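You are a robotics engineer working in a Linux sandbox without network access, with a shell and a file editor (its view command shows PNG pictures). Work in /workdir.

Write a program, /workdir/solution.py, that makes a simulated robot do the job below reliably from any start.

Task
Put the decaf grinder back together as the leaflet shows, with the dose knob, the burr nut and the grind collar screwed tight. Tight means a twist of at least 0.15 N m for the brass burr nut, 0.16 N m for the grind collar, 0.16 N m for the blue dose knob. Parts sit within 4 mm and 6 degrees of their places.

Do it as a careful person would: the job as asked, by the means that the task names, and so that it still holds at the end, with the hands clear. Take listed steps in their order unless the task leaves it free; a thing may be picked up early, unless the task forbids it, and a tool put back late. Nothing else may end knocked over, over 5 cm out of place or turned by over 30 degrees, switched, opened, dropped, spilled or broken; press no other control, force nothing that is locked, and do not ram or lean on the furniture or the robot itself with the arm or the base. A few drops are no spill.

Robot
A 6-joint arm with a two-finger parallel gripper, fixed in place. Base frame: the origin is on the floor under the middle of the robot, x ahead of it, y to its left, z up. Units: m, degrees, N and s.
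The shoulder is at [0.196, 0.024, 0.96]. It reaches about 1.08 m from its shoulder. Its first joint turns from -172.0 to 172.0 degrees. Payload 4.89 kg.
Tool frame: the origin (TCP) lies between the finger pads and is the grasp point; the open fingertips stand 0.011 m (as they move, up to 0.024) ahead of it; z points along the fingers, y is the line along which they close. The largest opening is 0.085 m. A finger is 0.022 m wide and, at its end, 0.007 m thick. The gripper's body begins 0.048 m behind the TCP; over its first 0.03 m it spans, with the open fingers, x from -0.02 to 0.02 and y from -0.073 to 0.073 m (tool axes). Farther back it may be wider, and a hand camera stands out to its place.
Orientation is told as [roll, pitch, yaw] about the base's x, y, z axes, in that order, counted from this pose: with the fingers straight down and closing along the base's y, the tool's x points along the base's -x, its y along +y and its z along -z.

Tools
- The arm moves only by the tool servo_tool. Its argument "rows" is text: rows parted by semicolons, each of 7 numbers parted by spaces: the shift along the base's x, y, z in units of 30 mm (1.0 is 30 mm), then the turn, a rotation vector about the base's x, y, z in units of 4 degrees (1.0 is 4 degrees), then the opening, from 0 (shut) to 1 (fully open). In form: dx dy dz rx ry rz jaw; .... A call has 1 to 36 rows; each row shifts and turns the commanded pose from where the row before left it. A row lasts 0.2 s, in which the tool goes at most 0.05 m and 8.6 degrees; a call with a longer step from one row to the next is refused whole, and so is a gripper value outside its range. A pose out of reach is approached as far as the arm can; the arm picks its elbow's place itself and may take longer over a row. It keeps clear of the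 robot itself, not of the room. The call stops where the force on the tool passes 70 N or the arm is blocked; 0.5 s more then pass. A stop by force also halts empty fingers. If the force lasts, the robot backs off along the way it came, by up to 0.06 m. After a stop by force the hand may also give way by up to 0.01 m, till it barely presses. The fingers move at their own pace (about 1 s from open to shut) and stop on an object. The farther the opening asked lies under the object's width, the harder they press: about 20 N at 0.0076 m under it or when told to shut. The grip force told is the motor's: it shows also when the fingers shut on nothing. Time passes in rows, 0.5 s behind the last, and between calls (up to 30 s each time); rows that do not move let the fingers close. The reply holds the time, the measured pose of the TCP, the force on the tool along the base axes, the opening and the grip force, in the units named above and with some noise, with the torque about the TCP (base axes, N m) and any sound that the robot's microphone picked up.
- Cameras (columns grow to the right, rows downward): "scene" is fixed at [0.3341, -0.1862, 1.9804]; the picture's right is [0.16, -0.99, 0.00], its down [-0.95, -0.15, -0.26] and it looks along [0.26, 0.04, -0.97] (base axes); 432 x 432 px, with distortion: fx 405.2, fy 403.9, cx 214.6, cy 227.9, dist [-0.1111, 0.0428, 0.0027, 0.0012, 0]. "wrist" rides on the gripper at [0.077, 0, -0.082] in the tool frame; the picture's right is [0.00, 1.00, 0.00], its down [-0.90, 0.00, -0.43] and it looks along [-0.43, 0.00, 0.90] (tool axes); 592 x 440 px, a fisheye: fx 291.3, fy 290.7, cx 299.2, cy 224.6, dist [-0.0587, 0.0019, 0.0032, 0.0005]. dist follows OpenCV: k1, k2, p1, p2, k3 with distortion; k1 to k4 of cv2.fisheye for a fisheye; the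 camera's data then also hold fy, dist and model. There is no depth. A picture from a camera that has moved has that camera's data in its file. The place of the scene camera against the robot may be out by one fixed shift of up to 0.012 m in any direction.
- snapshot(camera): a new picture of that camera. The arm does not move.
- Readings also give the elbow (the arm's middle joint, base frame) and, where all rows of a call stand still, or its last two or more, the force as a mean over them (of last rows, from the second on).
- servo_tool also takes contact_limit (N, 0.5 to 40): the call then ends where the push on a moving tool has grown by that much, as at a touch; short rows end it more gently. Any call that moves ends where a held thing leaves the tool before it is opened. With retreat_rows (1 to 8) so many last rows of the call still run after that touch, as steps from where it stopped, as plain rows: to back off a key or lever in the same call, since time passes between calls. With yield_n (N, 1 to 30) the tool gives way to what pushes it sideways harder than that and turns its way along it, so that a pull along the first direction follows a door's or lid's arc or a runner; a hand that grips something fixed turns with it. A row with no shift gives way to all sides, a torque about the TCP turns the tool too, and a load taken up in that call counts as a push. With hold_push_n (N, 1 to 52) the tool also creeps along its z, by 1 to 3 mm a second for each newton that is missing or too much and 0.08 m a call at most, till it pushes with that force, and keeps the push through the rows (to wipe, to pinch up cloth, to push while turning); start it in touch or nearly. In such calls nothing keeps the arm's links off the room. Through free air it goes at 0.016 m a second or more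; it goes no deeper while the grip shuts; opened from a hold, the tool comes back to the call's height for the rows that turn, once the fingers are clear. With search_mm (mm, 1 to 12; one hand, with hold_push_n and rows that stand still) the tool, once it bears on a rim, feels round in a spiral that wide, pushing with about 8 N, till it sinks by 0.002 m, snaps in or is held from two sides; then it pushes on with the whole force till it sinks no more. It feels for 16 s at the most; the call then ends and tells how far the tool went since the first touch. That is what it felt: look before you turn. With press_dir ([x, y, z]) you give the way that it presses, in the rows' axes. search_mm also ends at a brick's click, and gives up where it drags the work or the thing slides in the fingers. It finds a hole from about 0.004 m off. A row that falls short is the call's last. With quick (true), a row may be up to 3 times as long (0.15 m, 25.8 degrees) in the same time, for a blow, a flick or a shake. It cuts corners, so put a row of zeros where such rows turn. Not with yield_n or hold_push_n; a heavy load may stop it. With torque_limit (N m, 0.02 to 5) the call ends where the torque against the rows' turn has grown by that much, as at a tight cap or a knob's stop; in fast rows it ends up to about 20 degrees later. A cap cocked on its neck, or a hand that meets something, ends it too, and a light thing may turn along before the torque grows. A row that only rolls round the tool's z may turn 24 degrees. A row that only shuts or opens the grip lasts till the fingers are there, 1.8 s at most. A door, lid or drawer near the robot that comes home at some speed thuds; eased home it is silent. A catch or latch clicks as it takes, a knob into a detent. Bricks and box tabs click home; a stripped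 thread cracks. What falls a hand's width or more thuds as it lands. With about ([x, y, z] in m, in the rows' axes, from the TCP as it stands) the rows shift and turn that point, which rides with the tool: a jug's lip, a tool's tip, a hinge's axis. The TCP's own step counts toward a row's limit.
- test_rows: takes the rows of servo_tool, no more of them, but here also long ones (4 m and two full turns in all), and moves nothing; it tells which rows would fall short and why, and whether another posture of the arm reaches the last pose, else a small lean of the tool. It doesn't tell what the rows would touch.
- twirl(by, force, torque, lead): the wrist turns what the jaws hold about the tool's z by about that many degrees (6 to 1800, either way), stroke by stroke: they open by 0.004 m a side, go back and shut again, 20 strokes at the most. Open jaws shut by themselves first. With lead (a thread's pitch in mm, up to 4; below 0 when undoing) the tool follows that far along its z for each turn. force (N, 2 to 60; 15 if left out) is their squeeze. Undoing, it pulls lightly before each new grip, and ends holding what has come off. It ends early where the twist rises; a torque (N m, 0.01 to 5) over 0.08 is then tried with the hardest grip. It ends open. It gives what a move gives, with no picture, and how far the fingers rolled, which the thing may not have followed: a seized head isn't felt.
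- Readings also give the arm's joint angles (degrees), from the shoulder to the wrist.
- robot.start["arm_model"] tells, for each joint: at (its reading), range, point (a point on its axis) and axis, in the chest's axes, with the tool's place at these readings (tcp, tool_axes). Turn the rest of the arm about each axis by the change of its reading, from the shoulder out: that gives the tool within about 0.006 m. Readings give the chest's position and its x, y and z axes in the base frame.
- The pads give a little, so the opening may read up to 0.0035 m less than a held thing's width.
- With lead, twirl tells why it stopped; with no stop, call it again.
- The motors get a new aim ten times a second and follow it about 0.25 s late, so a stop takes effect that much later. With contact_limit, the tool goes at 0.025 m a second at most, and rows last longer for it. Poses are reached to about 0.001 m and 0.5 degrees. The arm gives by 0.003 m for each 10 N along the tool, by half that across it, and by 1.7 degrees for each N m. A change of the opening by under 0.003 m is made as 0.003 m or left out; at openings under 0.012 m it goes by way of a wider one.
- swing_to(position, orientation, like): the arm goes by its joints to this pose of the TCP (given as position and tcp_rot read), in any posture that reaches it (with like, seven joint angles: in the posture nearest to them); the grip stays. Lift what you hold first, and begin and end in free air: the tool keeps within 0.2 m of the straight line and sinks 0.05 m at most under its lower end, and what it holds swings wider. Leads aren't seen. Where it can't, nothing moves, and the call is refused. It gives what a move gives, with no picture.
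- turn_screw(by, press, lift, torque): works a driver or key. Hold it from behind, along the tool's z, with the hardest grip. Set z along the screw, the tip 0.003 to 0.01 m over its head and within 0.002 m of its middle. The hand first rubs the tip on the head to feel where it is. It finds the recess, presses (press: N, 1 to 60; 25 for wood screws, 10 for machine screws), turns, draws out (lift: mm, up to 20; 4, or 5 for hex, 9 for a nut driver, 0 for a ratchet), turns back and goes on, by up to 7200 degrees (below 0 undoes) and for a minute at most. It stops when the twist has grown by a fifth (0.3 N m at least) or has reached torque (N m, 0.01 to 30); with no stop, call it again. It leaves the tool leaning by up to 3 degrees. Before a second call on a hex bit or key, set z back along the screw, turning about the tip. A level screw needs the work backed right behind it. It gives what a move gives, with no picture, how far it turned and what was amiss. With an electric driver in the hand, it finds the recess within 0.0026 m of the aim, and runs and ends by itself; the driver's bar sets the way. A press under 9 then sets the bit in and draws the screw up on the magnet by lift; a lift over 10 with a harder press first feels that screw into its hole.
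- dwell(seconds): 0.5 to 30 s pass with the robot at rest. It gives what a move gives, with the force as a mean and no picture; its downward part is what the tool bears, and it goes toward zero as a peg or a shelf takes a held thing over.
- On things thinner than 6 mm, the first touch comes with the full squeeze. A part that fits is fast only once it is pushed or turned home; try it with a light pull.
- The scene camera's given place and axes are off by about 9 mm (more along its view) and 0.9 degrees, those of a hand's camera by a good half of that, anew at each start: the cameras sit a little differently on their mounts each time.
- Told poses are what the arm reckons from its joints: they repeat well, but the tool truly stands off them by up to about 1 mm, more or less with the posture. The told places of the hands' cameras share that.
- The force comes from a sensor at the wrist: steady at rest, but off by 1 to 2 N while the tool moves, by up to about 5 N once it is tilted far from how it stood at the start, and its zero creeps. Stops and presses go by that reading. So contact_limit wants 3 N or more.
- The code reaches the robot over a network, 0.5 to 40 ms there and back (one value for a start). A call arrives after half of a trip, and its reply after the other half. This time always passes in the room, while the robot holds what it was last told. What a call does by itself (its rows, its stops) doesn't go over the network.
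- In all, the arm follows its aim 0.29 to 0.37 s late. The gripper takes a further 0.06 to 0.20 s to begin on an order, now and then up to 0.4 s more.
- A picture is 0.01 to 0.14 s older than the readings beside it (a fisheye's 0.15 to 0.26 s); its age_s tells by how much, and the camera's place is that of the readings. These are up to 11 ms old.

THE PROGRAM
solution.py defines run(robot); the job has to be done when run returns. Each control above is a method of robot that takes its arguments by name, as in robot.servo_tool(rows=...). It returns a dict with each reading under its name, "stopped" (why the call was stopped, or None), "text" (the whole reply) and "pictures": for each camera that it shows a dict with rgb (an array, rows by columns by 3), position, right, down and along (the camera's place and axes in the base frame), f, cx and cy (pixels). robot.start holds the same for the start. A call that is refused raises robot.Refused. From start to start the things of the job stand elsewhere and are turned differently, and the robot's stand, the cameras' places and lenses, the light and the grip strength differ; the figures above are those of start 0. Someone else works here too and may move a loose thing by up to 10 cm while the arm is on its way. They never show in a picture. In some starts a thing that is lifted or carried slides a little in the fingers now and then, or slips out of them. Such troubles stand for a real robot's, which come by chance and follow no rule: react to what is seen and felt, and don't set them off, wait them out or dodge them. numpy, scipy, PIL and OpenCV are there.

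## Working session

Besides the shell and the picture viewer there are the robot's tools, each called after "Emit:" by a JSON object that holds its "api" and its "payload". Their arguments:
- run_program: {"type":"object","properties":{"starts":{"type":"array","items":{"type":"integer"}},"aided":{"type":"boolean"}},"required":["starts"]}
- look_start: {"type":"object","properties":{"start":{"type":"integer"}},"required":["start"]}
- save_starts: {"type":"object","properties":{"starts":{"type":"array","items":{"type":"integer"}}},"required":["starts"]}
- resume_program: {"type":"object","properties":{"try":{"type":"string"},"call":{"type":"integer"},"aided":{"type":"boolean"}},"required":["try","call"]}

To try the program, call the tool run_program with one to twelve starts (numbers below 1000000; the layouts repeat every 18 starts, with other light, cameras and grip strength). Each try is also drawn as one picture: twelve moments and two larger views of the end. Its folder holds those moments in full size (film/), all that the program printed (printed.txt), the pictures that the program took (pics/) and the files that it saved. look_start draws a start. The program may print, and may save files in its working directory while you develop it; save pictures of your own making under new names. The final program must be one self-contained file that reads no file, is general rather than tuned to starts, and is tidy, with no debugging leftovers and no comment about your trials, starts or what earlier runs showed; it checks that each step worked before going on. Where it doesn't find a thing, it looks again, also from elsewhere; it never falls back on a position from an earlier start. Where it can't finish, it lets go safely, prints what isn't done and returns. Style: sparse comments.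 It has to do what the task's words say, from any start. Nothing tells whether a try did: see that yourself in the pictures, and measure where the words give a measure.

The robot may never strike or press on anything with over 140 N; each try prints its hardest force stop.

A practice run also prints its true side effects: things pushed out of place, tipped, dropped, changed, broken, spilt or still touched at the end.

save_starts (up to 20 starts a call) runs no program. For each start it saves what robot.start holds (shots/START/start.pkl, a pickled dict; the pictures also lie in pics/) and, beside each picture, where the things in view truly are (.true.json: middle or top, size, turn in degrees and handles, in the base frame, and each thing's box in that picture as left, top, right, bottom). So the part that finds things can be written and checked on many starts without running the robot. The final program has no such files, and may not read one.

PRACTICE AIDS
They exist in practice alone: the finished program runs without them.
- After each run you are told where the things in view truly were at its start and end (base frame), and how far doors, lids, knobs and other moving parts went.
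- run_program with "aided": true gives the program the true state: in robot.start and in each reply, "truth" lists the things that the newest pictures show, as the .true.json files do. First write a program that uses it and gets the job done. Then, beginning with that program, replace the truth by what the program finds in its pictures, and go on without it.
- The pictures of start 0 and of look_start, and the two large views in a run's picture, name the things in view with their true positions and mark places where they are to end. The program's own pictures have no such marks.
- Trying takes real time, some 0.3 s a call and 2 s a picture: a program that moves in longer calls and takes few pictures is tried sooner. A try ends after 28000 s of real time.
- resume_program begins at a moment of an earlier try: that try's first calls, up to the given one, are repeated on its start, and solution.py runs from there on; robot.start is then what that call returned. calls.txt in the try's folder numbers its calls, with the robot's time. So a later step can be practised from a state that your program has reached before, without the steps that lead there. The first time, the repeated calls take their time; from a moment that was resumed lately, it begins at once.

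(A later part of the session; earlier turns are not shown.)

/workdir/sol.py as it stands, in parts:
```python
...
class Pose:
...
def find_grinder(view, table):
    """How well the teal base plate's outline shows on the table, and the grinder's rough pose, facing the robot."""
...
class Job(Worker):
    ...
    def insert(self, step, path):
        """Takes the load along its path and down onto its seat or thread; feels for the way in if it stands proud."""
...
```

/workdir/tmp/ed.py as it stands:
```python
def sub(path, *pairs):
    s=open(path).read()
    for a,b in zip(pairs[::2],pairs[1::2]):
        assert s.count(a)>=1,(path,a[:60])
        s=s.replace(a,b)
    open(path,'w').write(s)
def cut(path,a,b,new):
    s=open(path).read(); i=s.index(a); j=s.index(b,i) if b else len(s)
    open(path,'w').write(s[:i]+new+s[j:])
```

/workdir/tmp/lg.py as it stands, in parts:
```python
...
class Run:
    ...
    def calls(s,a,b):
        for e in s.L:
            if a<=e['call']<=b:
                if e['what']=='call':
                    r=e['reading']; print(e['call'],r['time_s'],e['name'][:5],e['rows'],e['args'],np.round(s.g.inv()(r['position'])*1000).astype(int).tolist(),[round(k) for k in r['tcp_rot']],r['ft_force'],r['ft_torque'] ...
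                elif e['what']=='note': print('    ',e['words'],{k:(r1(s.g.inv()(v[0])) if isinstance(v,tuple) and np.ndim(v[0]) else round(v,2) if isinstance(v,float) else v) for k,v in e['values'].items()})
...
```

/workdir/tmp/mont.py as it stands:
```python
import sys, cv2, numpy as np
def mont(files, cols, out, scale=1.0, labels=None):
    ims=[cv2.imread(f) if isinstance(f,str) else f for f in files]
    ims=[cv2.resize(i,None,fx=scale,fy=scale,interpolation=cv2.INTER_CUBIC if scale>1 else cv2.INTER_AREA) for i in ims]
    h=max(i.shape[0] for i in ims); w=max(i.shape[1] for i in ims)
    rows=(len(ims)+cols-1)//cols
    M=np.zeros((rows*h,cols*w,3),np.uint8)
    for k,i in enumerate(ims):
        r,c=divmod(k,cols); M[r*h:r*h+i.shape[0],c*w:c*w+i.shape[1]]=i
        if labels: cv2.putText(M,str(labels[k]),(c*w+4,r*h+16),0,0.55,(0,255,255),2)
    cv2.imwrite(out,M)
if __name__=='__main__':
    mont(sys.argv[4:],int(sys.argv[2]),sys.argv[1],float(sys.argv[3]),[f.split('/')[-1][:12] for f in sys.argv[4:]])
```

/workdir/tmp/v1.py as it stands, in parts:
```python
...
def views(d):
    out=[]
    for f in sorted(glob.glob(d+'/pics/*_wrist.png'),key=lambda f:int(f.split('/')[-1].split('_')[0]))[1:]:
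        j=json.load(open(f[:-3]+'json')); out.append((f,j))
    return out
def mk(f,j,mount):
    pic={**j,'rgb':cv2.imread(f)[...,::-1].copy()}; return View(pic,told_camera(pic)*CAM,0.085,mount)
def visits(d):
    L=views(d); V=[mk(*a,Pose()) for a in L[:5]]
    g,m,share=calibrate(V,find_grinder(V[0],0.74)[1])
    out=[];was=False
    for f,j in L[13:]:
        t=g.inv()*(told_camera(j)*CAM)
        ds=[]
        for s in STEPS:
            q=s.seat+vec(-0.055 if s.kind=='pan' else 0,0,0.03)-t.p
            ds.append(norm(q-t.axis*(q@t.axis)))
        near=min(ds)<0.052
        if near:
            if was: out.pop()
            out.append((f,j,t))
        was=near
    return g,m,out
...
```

```bash
cd /workdir && for d in runs/033_*; do cp -r $d keep/; done; python3 tmp/v1.py 033 144 145 146 && cp tmp/o.png tmp/o1.png && python3 tmp/v1.py 033 147 148 149 && cp tmp/o.png tmp/o2.png && python3 tmp/v1.py 033 150 151 152 153 && cp tmp/o.png tmp/o3.png
```

```text
144 0
145 19
146 18
147 17
148 16
149 17
150 16
151 17
152 17
153 17
```

View /workdir/tmp/o1.png

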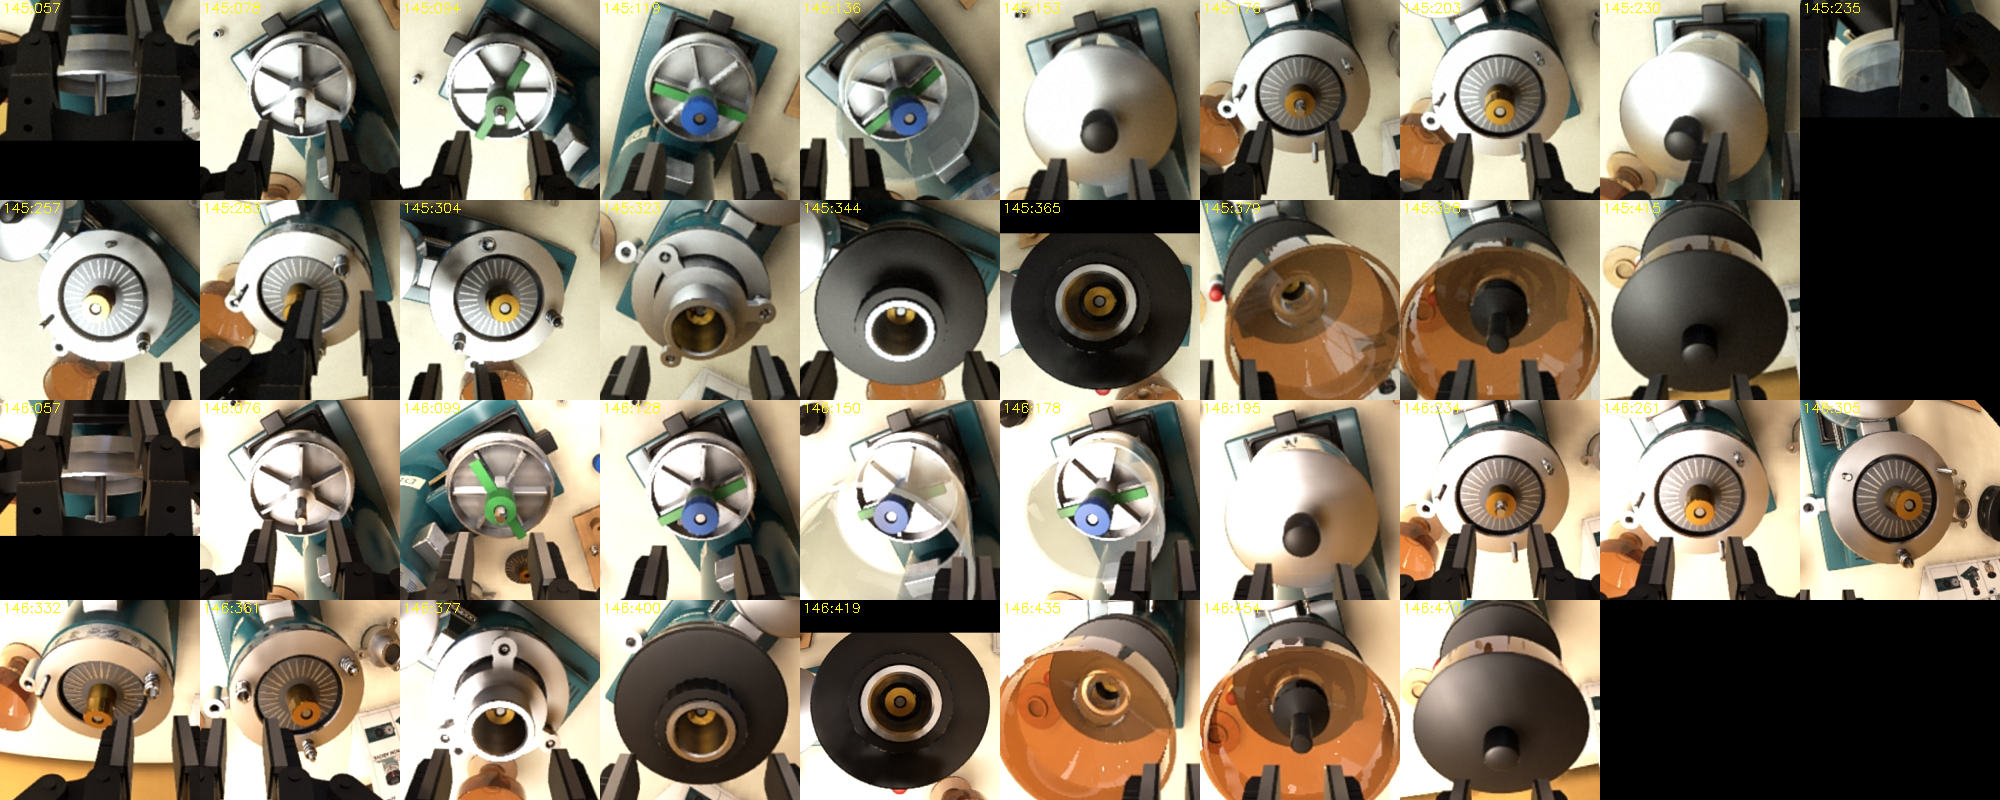

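View /workdir/tmp/o2.png

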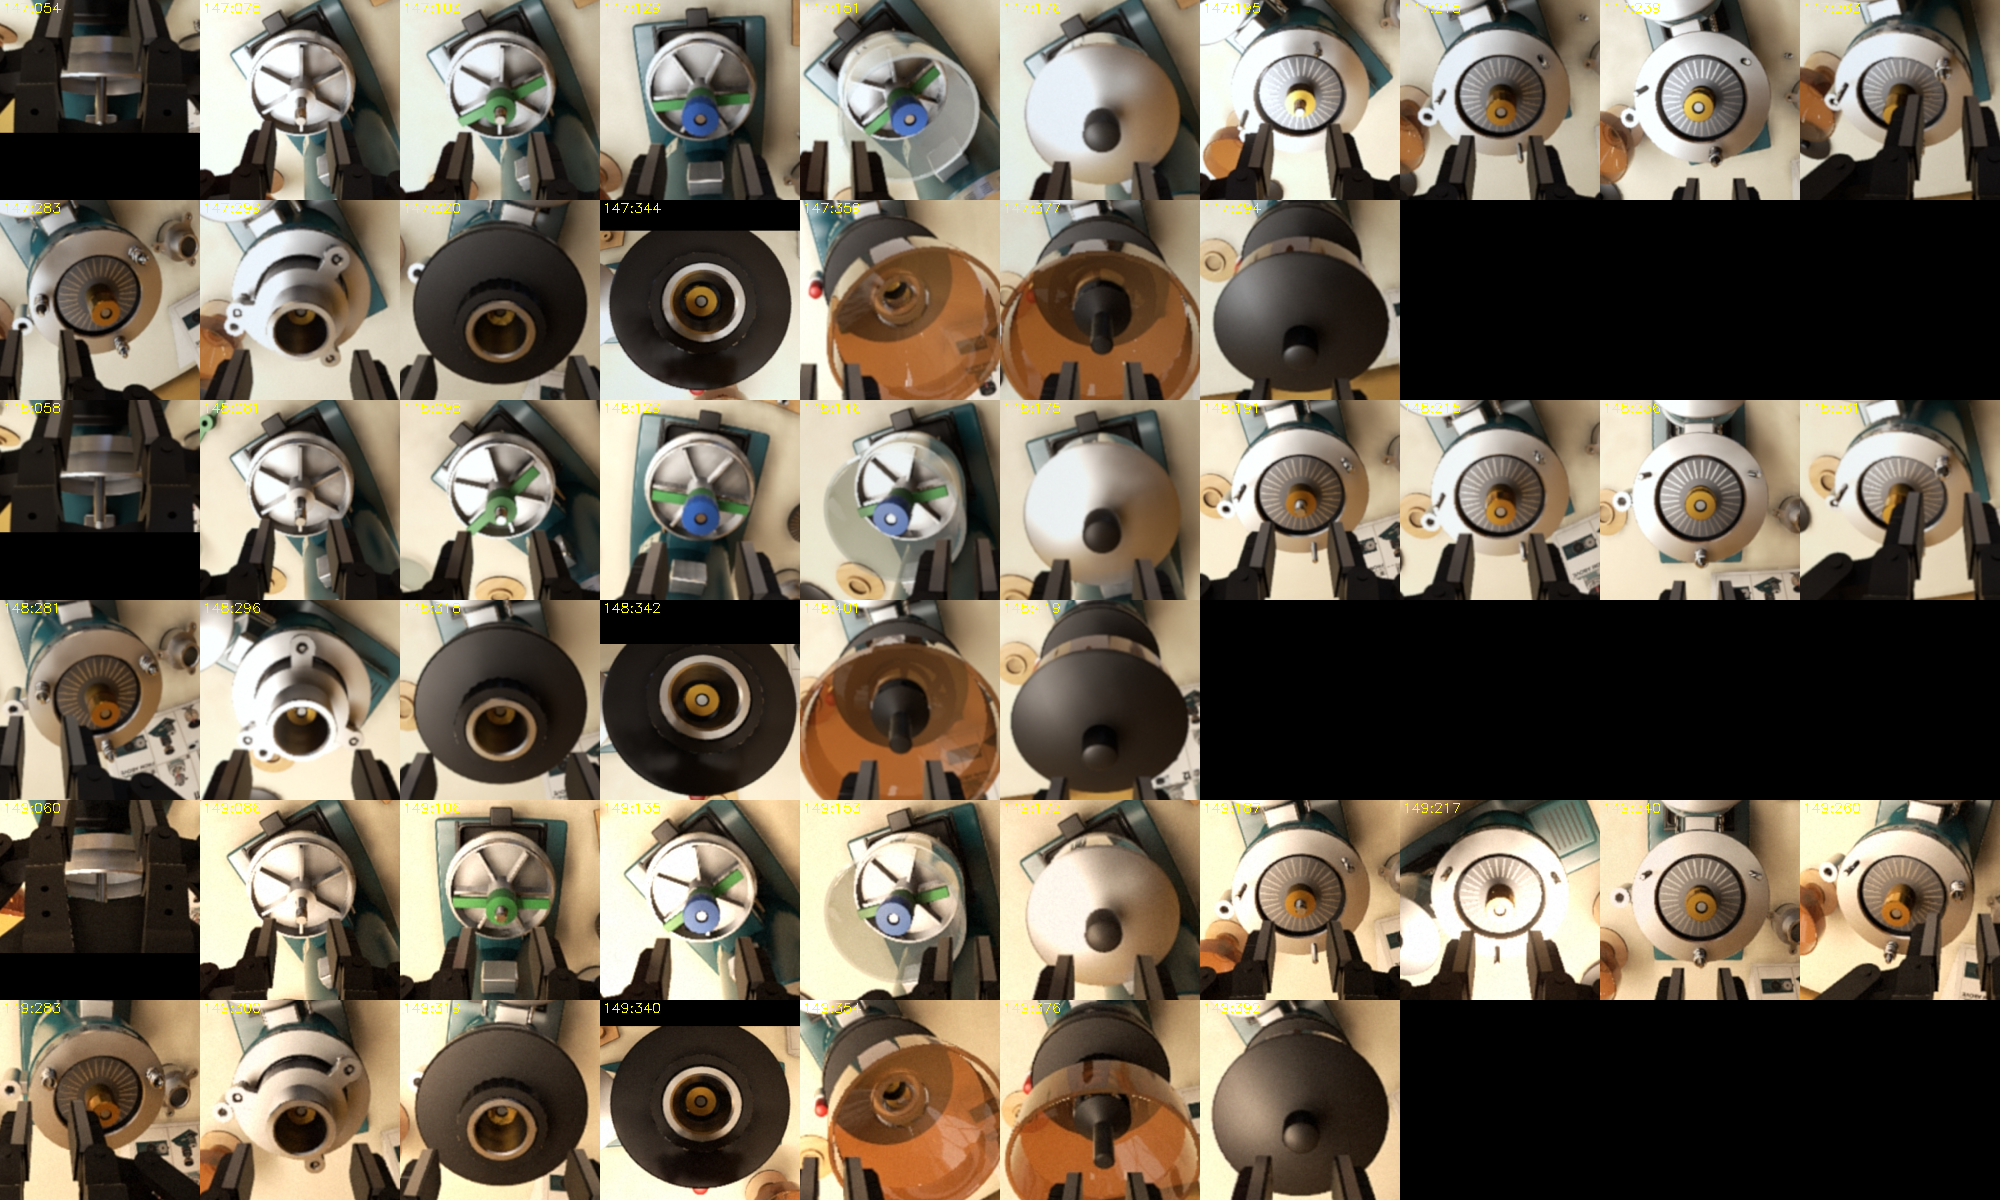

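View /workdir/tmp/o3.png

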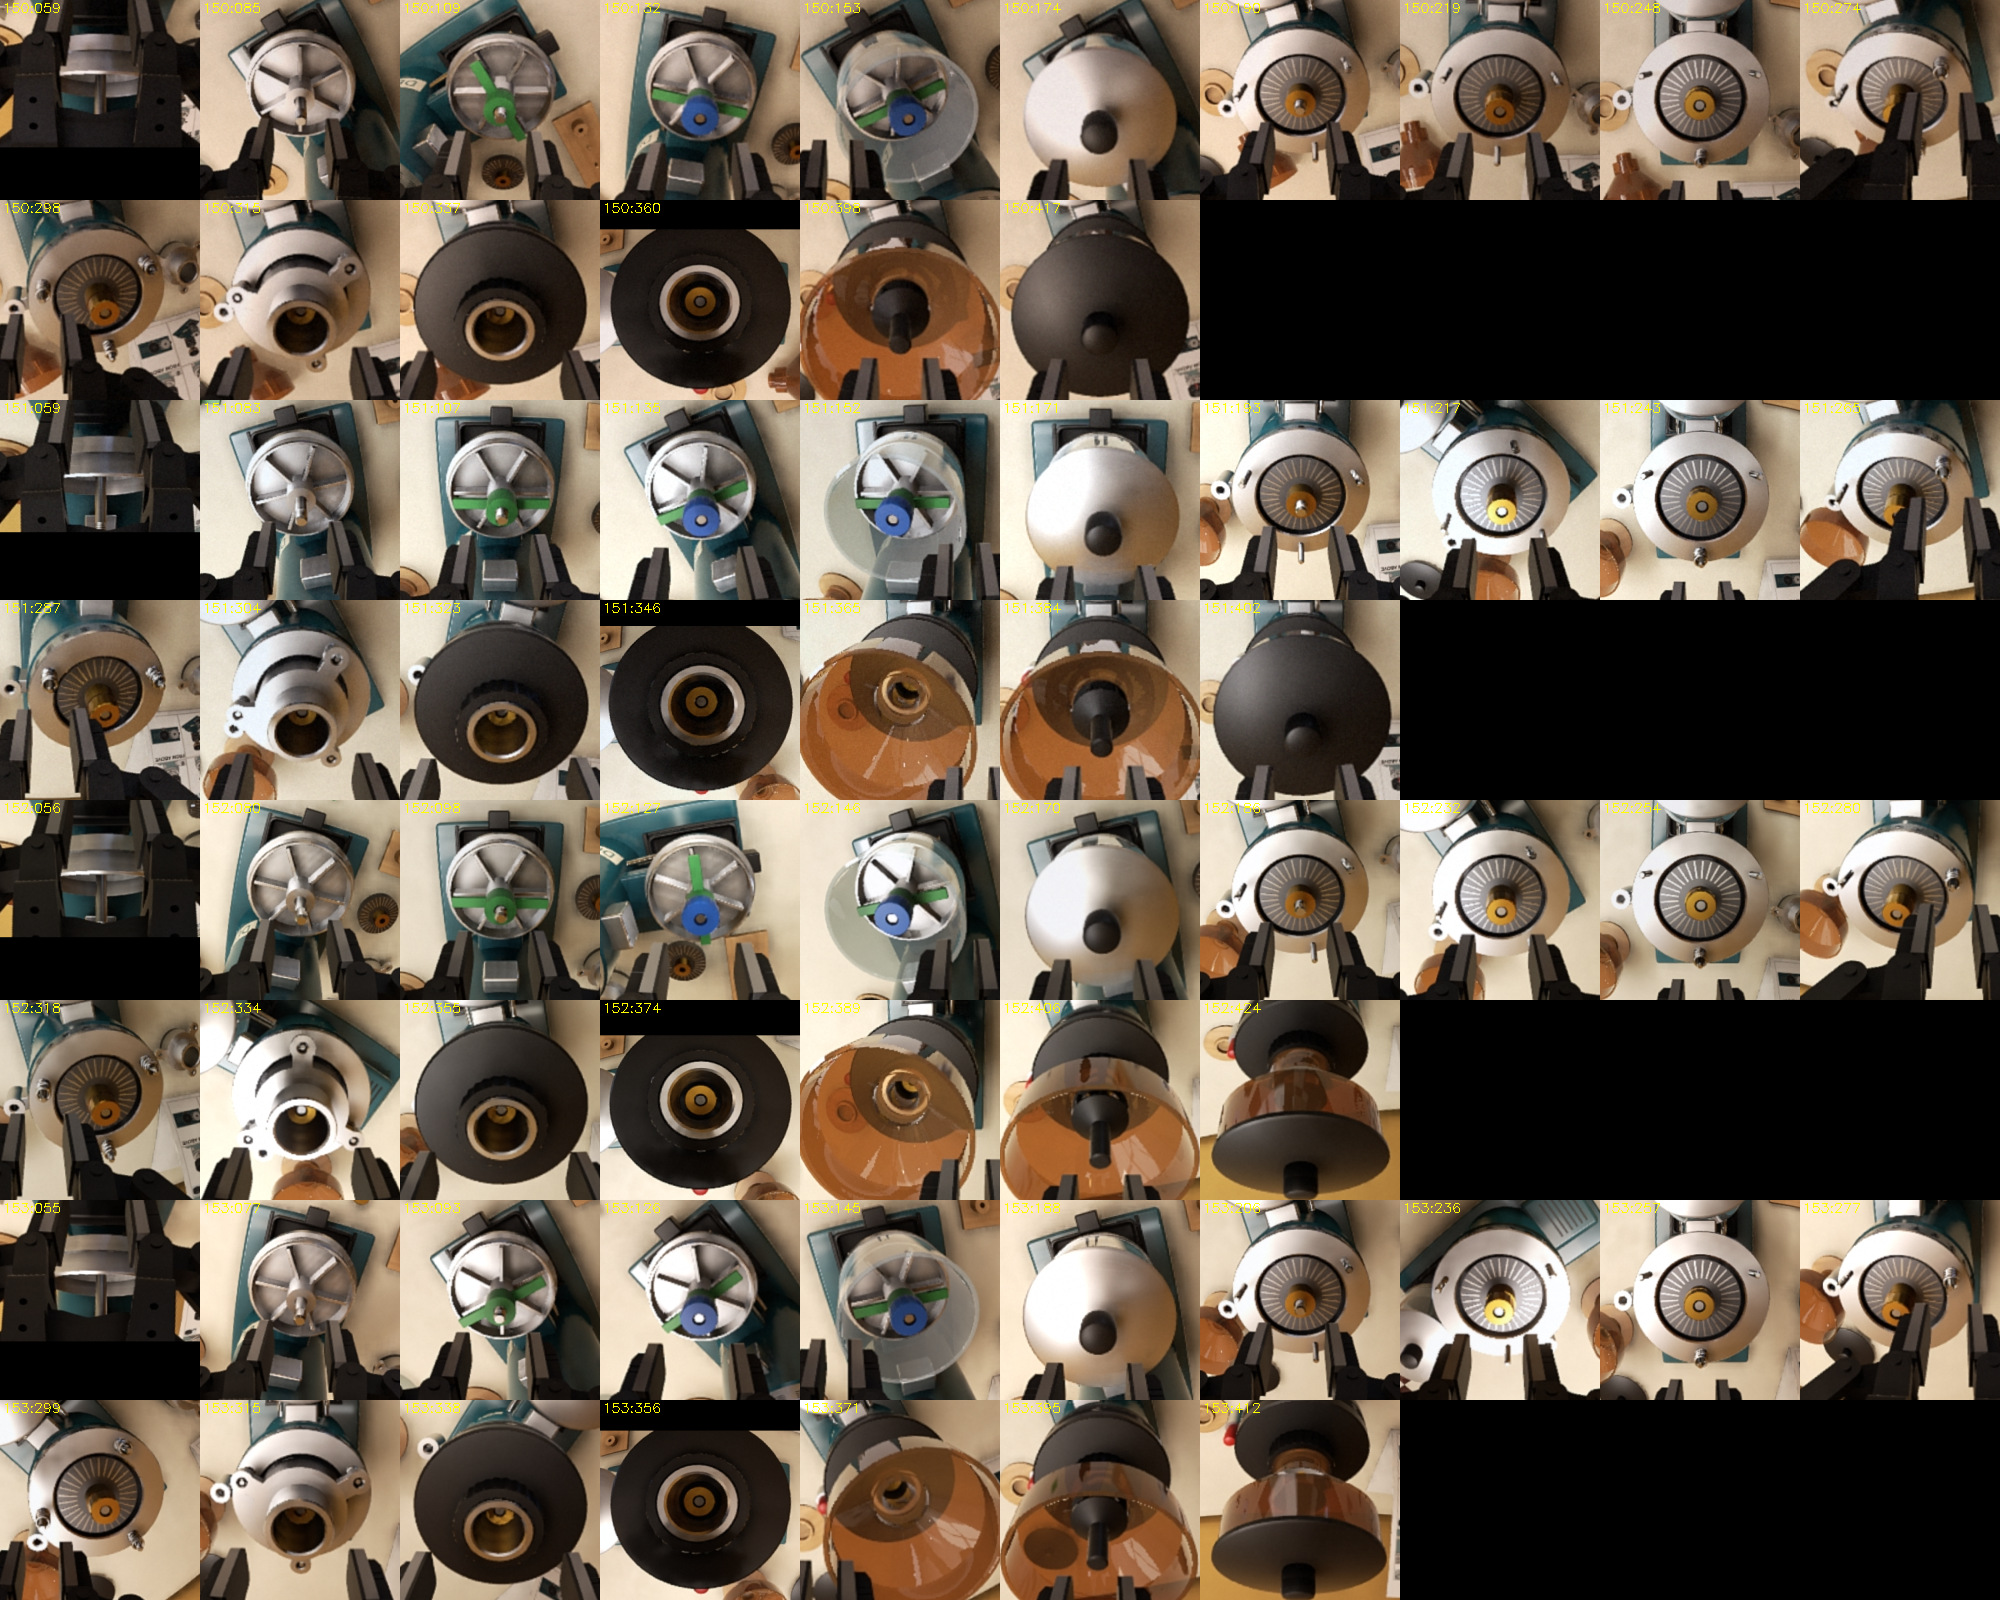

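```bash
cd /workdir && cat > tmp/v2.py <<'E'
import sys; sys.path.insert(0,'tmp')
from v1 import *
L=views('keep/033_start144'); print(len(L))
for f,j in L[:8]:
    v=mk(f,j,Pose()); s,g=find_grinder(v,0.74); print(f[-14:],np.round(v.tool.p,3),round(float(s),2),np.round(g.p,3),round(g.yaw))
cv2.imwrite('tmp/o2.png',np.hstack([cv2.imread(f) for f,j in L[:2]]))
E
python3 tmp/v2.py
python3 - <<'E'
import sys; sys.path.insert(0,'/workdir/tmp')
from ed import *
sub('/workdir/tmp/v1.py',"L=views(d); V=[","L=views(d)\n    while find_grinder(mk(*L[0],Pose()),0.74)[0]<0.55: L.pop(0)\n    V=[")
E
python3 tmp/v1.py 033 144
```

```text
108
/002_wrist.png [ 0.62 -0.12  1.2 ] 0.32 [ 0.99 -0.77  0.74] 0
/004_wrist.png [ 0.42  -0.301  1.2  ] 0.72 [ 0.72  -0.115  0.74 ] 0
/007_wrist.png [ 0.661 -0.116  1.04 ] 0.64 [ 0.73  -0.095  0.74 ] 0
/009_wrist.png [ 0.66  -0.116  1.04 ] 0.32 [ 1.295 -0.175  0.74 ] -90
/012_wrist.png [ 0.66  -0.115  1.04 ] 0.43 [ 0.71  -0.105  0.74 ] 0
/014_wrist.png [ 0.59  -0.116  0.999] 0.67 [ 0.72  -0.105  0.74 ] 0
/017_wrist.png [0.55  0.029 1.02 ] 0.49 [ 0.72  -0.105  0.74 ] 0
/019_wrist.png [0.549 0.279 1.02 ] 0.76 [ 0.725 -0.1    0.74 ] 0
144 18
```

View /workdir/tmp/o.png

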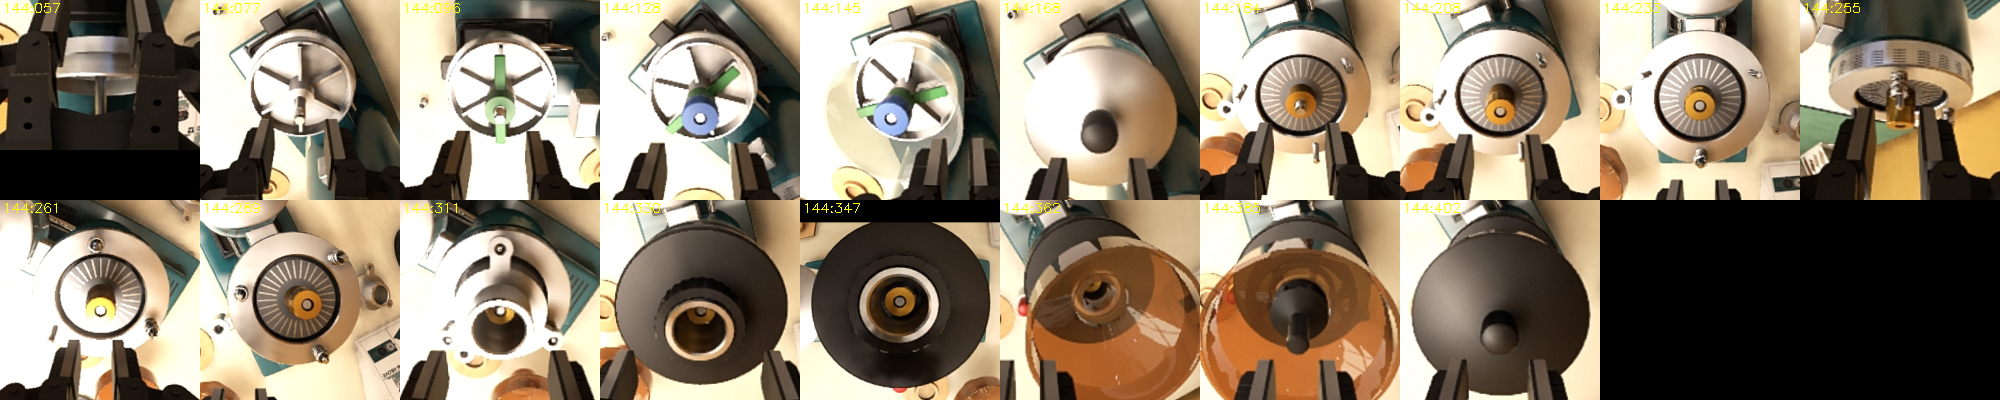

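```bash
cd /workdir && python3 - <<'E'
import glob
T=(0.24,0.24,0.24,0.22,0.2,0.2,0.19,0.18,0.17)
for d in sorted(glob.glob('keep/03[23]_*')):
    c=[int(l.split()[0]) for l in open(d+'/calls.txt') if 'twirl' in l]; g=[[c[0]]]
    for a in c[1:]:
        (g[-1].append(a) if a-g[-1][-1]<6 else g.append([a]))
    print(d[-3:],[(len(k),T[len(k)-1]) for k in g])
E
cmp solution.py runs/033_start153/solution.py && cmp solution.py keep/032_start134/solution.py && echo same
```

```text
134 [(3, 0.24), (3, 0.24), (2, 0.24)]
135 [(3, 0.24), (3, 0.24), (2, 0.24)]
136 [(3, 0.24), (3, 0.24), (2, 0.24)]
137 [(3, 0.24), (3, 0.24), (2, 0.24)]
138 [(3, 0.24), (3, 0.24), (2, 0.24)]
139 [(3, 0.24), (4, 0.22), (2, 0.24)]
140 [(4, 0.22), (6, 0.2), (2, 0.24)]
141 [(3, 0.24), (3, 0.24), (2, 0.24)]
142 [(3, 0.24), (3, 0.24), (2, 0.24)]
143 [(3, 0.24), (5, 0.2), (2, 0.24)]
144 [(3, 0.24), (3, 0.24), (2, 0.24)]
145 [(3, 0.24), (3, 0.24), (2, 0.24)]
146 [(3, 0.24), (3, 0.24), (2, 0.24)]
147 [(3, 0.24), (3, 0.24), (2, 0.24)]
148 [(3, 0.24), (3, 0.24), (2, 0.24)]
149 [(3, 0.24), (5, 0.2), (2, 0.24)]
150 [(3, 0.24), (3, 0.24), (2, 0.24)]
151 [(3, 0.24), (3, 0.24), (2, 0.24)]
152 [(3, 0.24), (5, 0.2), (2, 0.24)]
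153 [(3, 0.24), (4, 0.22), (2, 0.24)]
same
```

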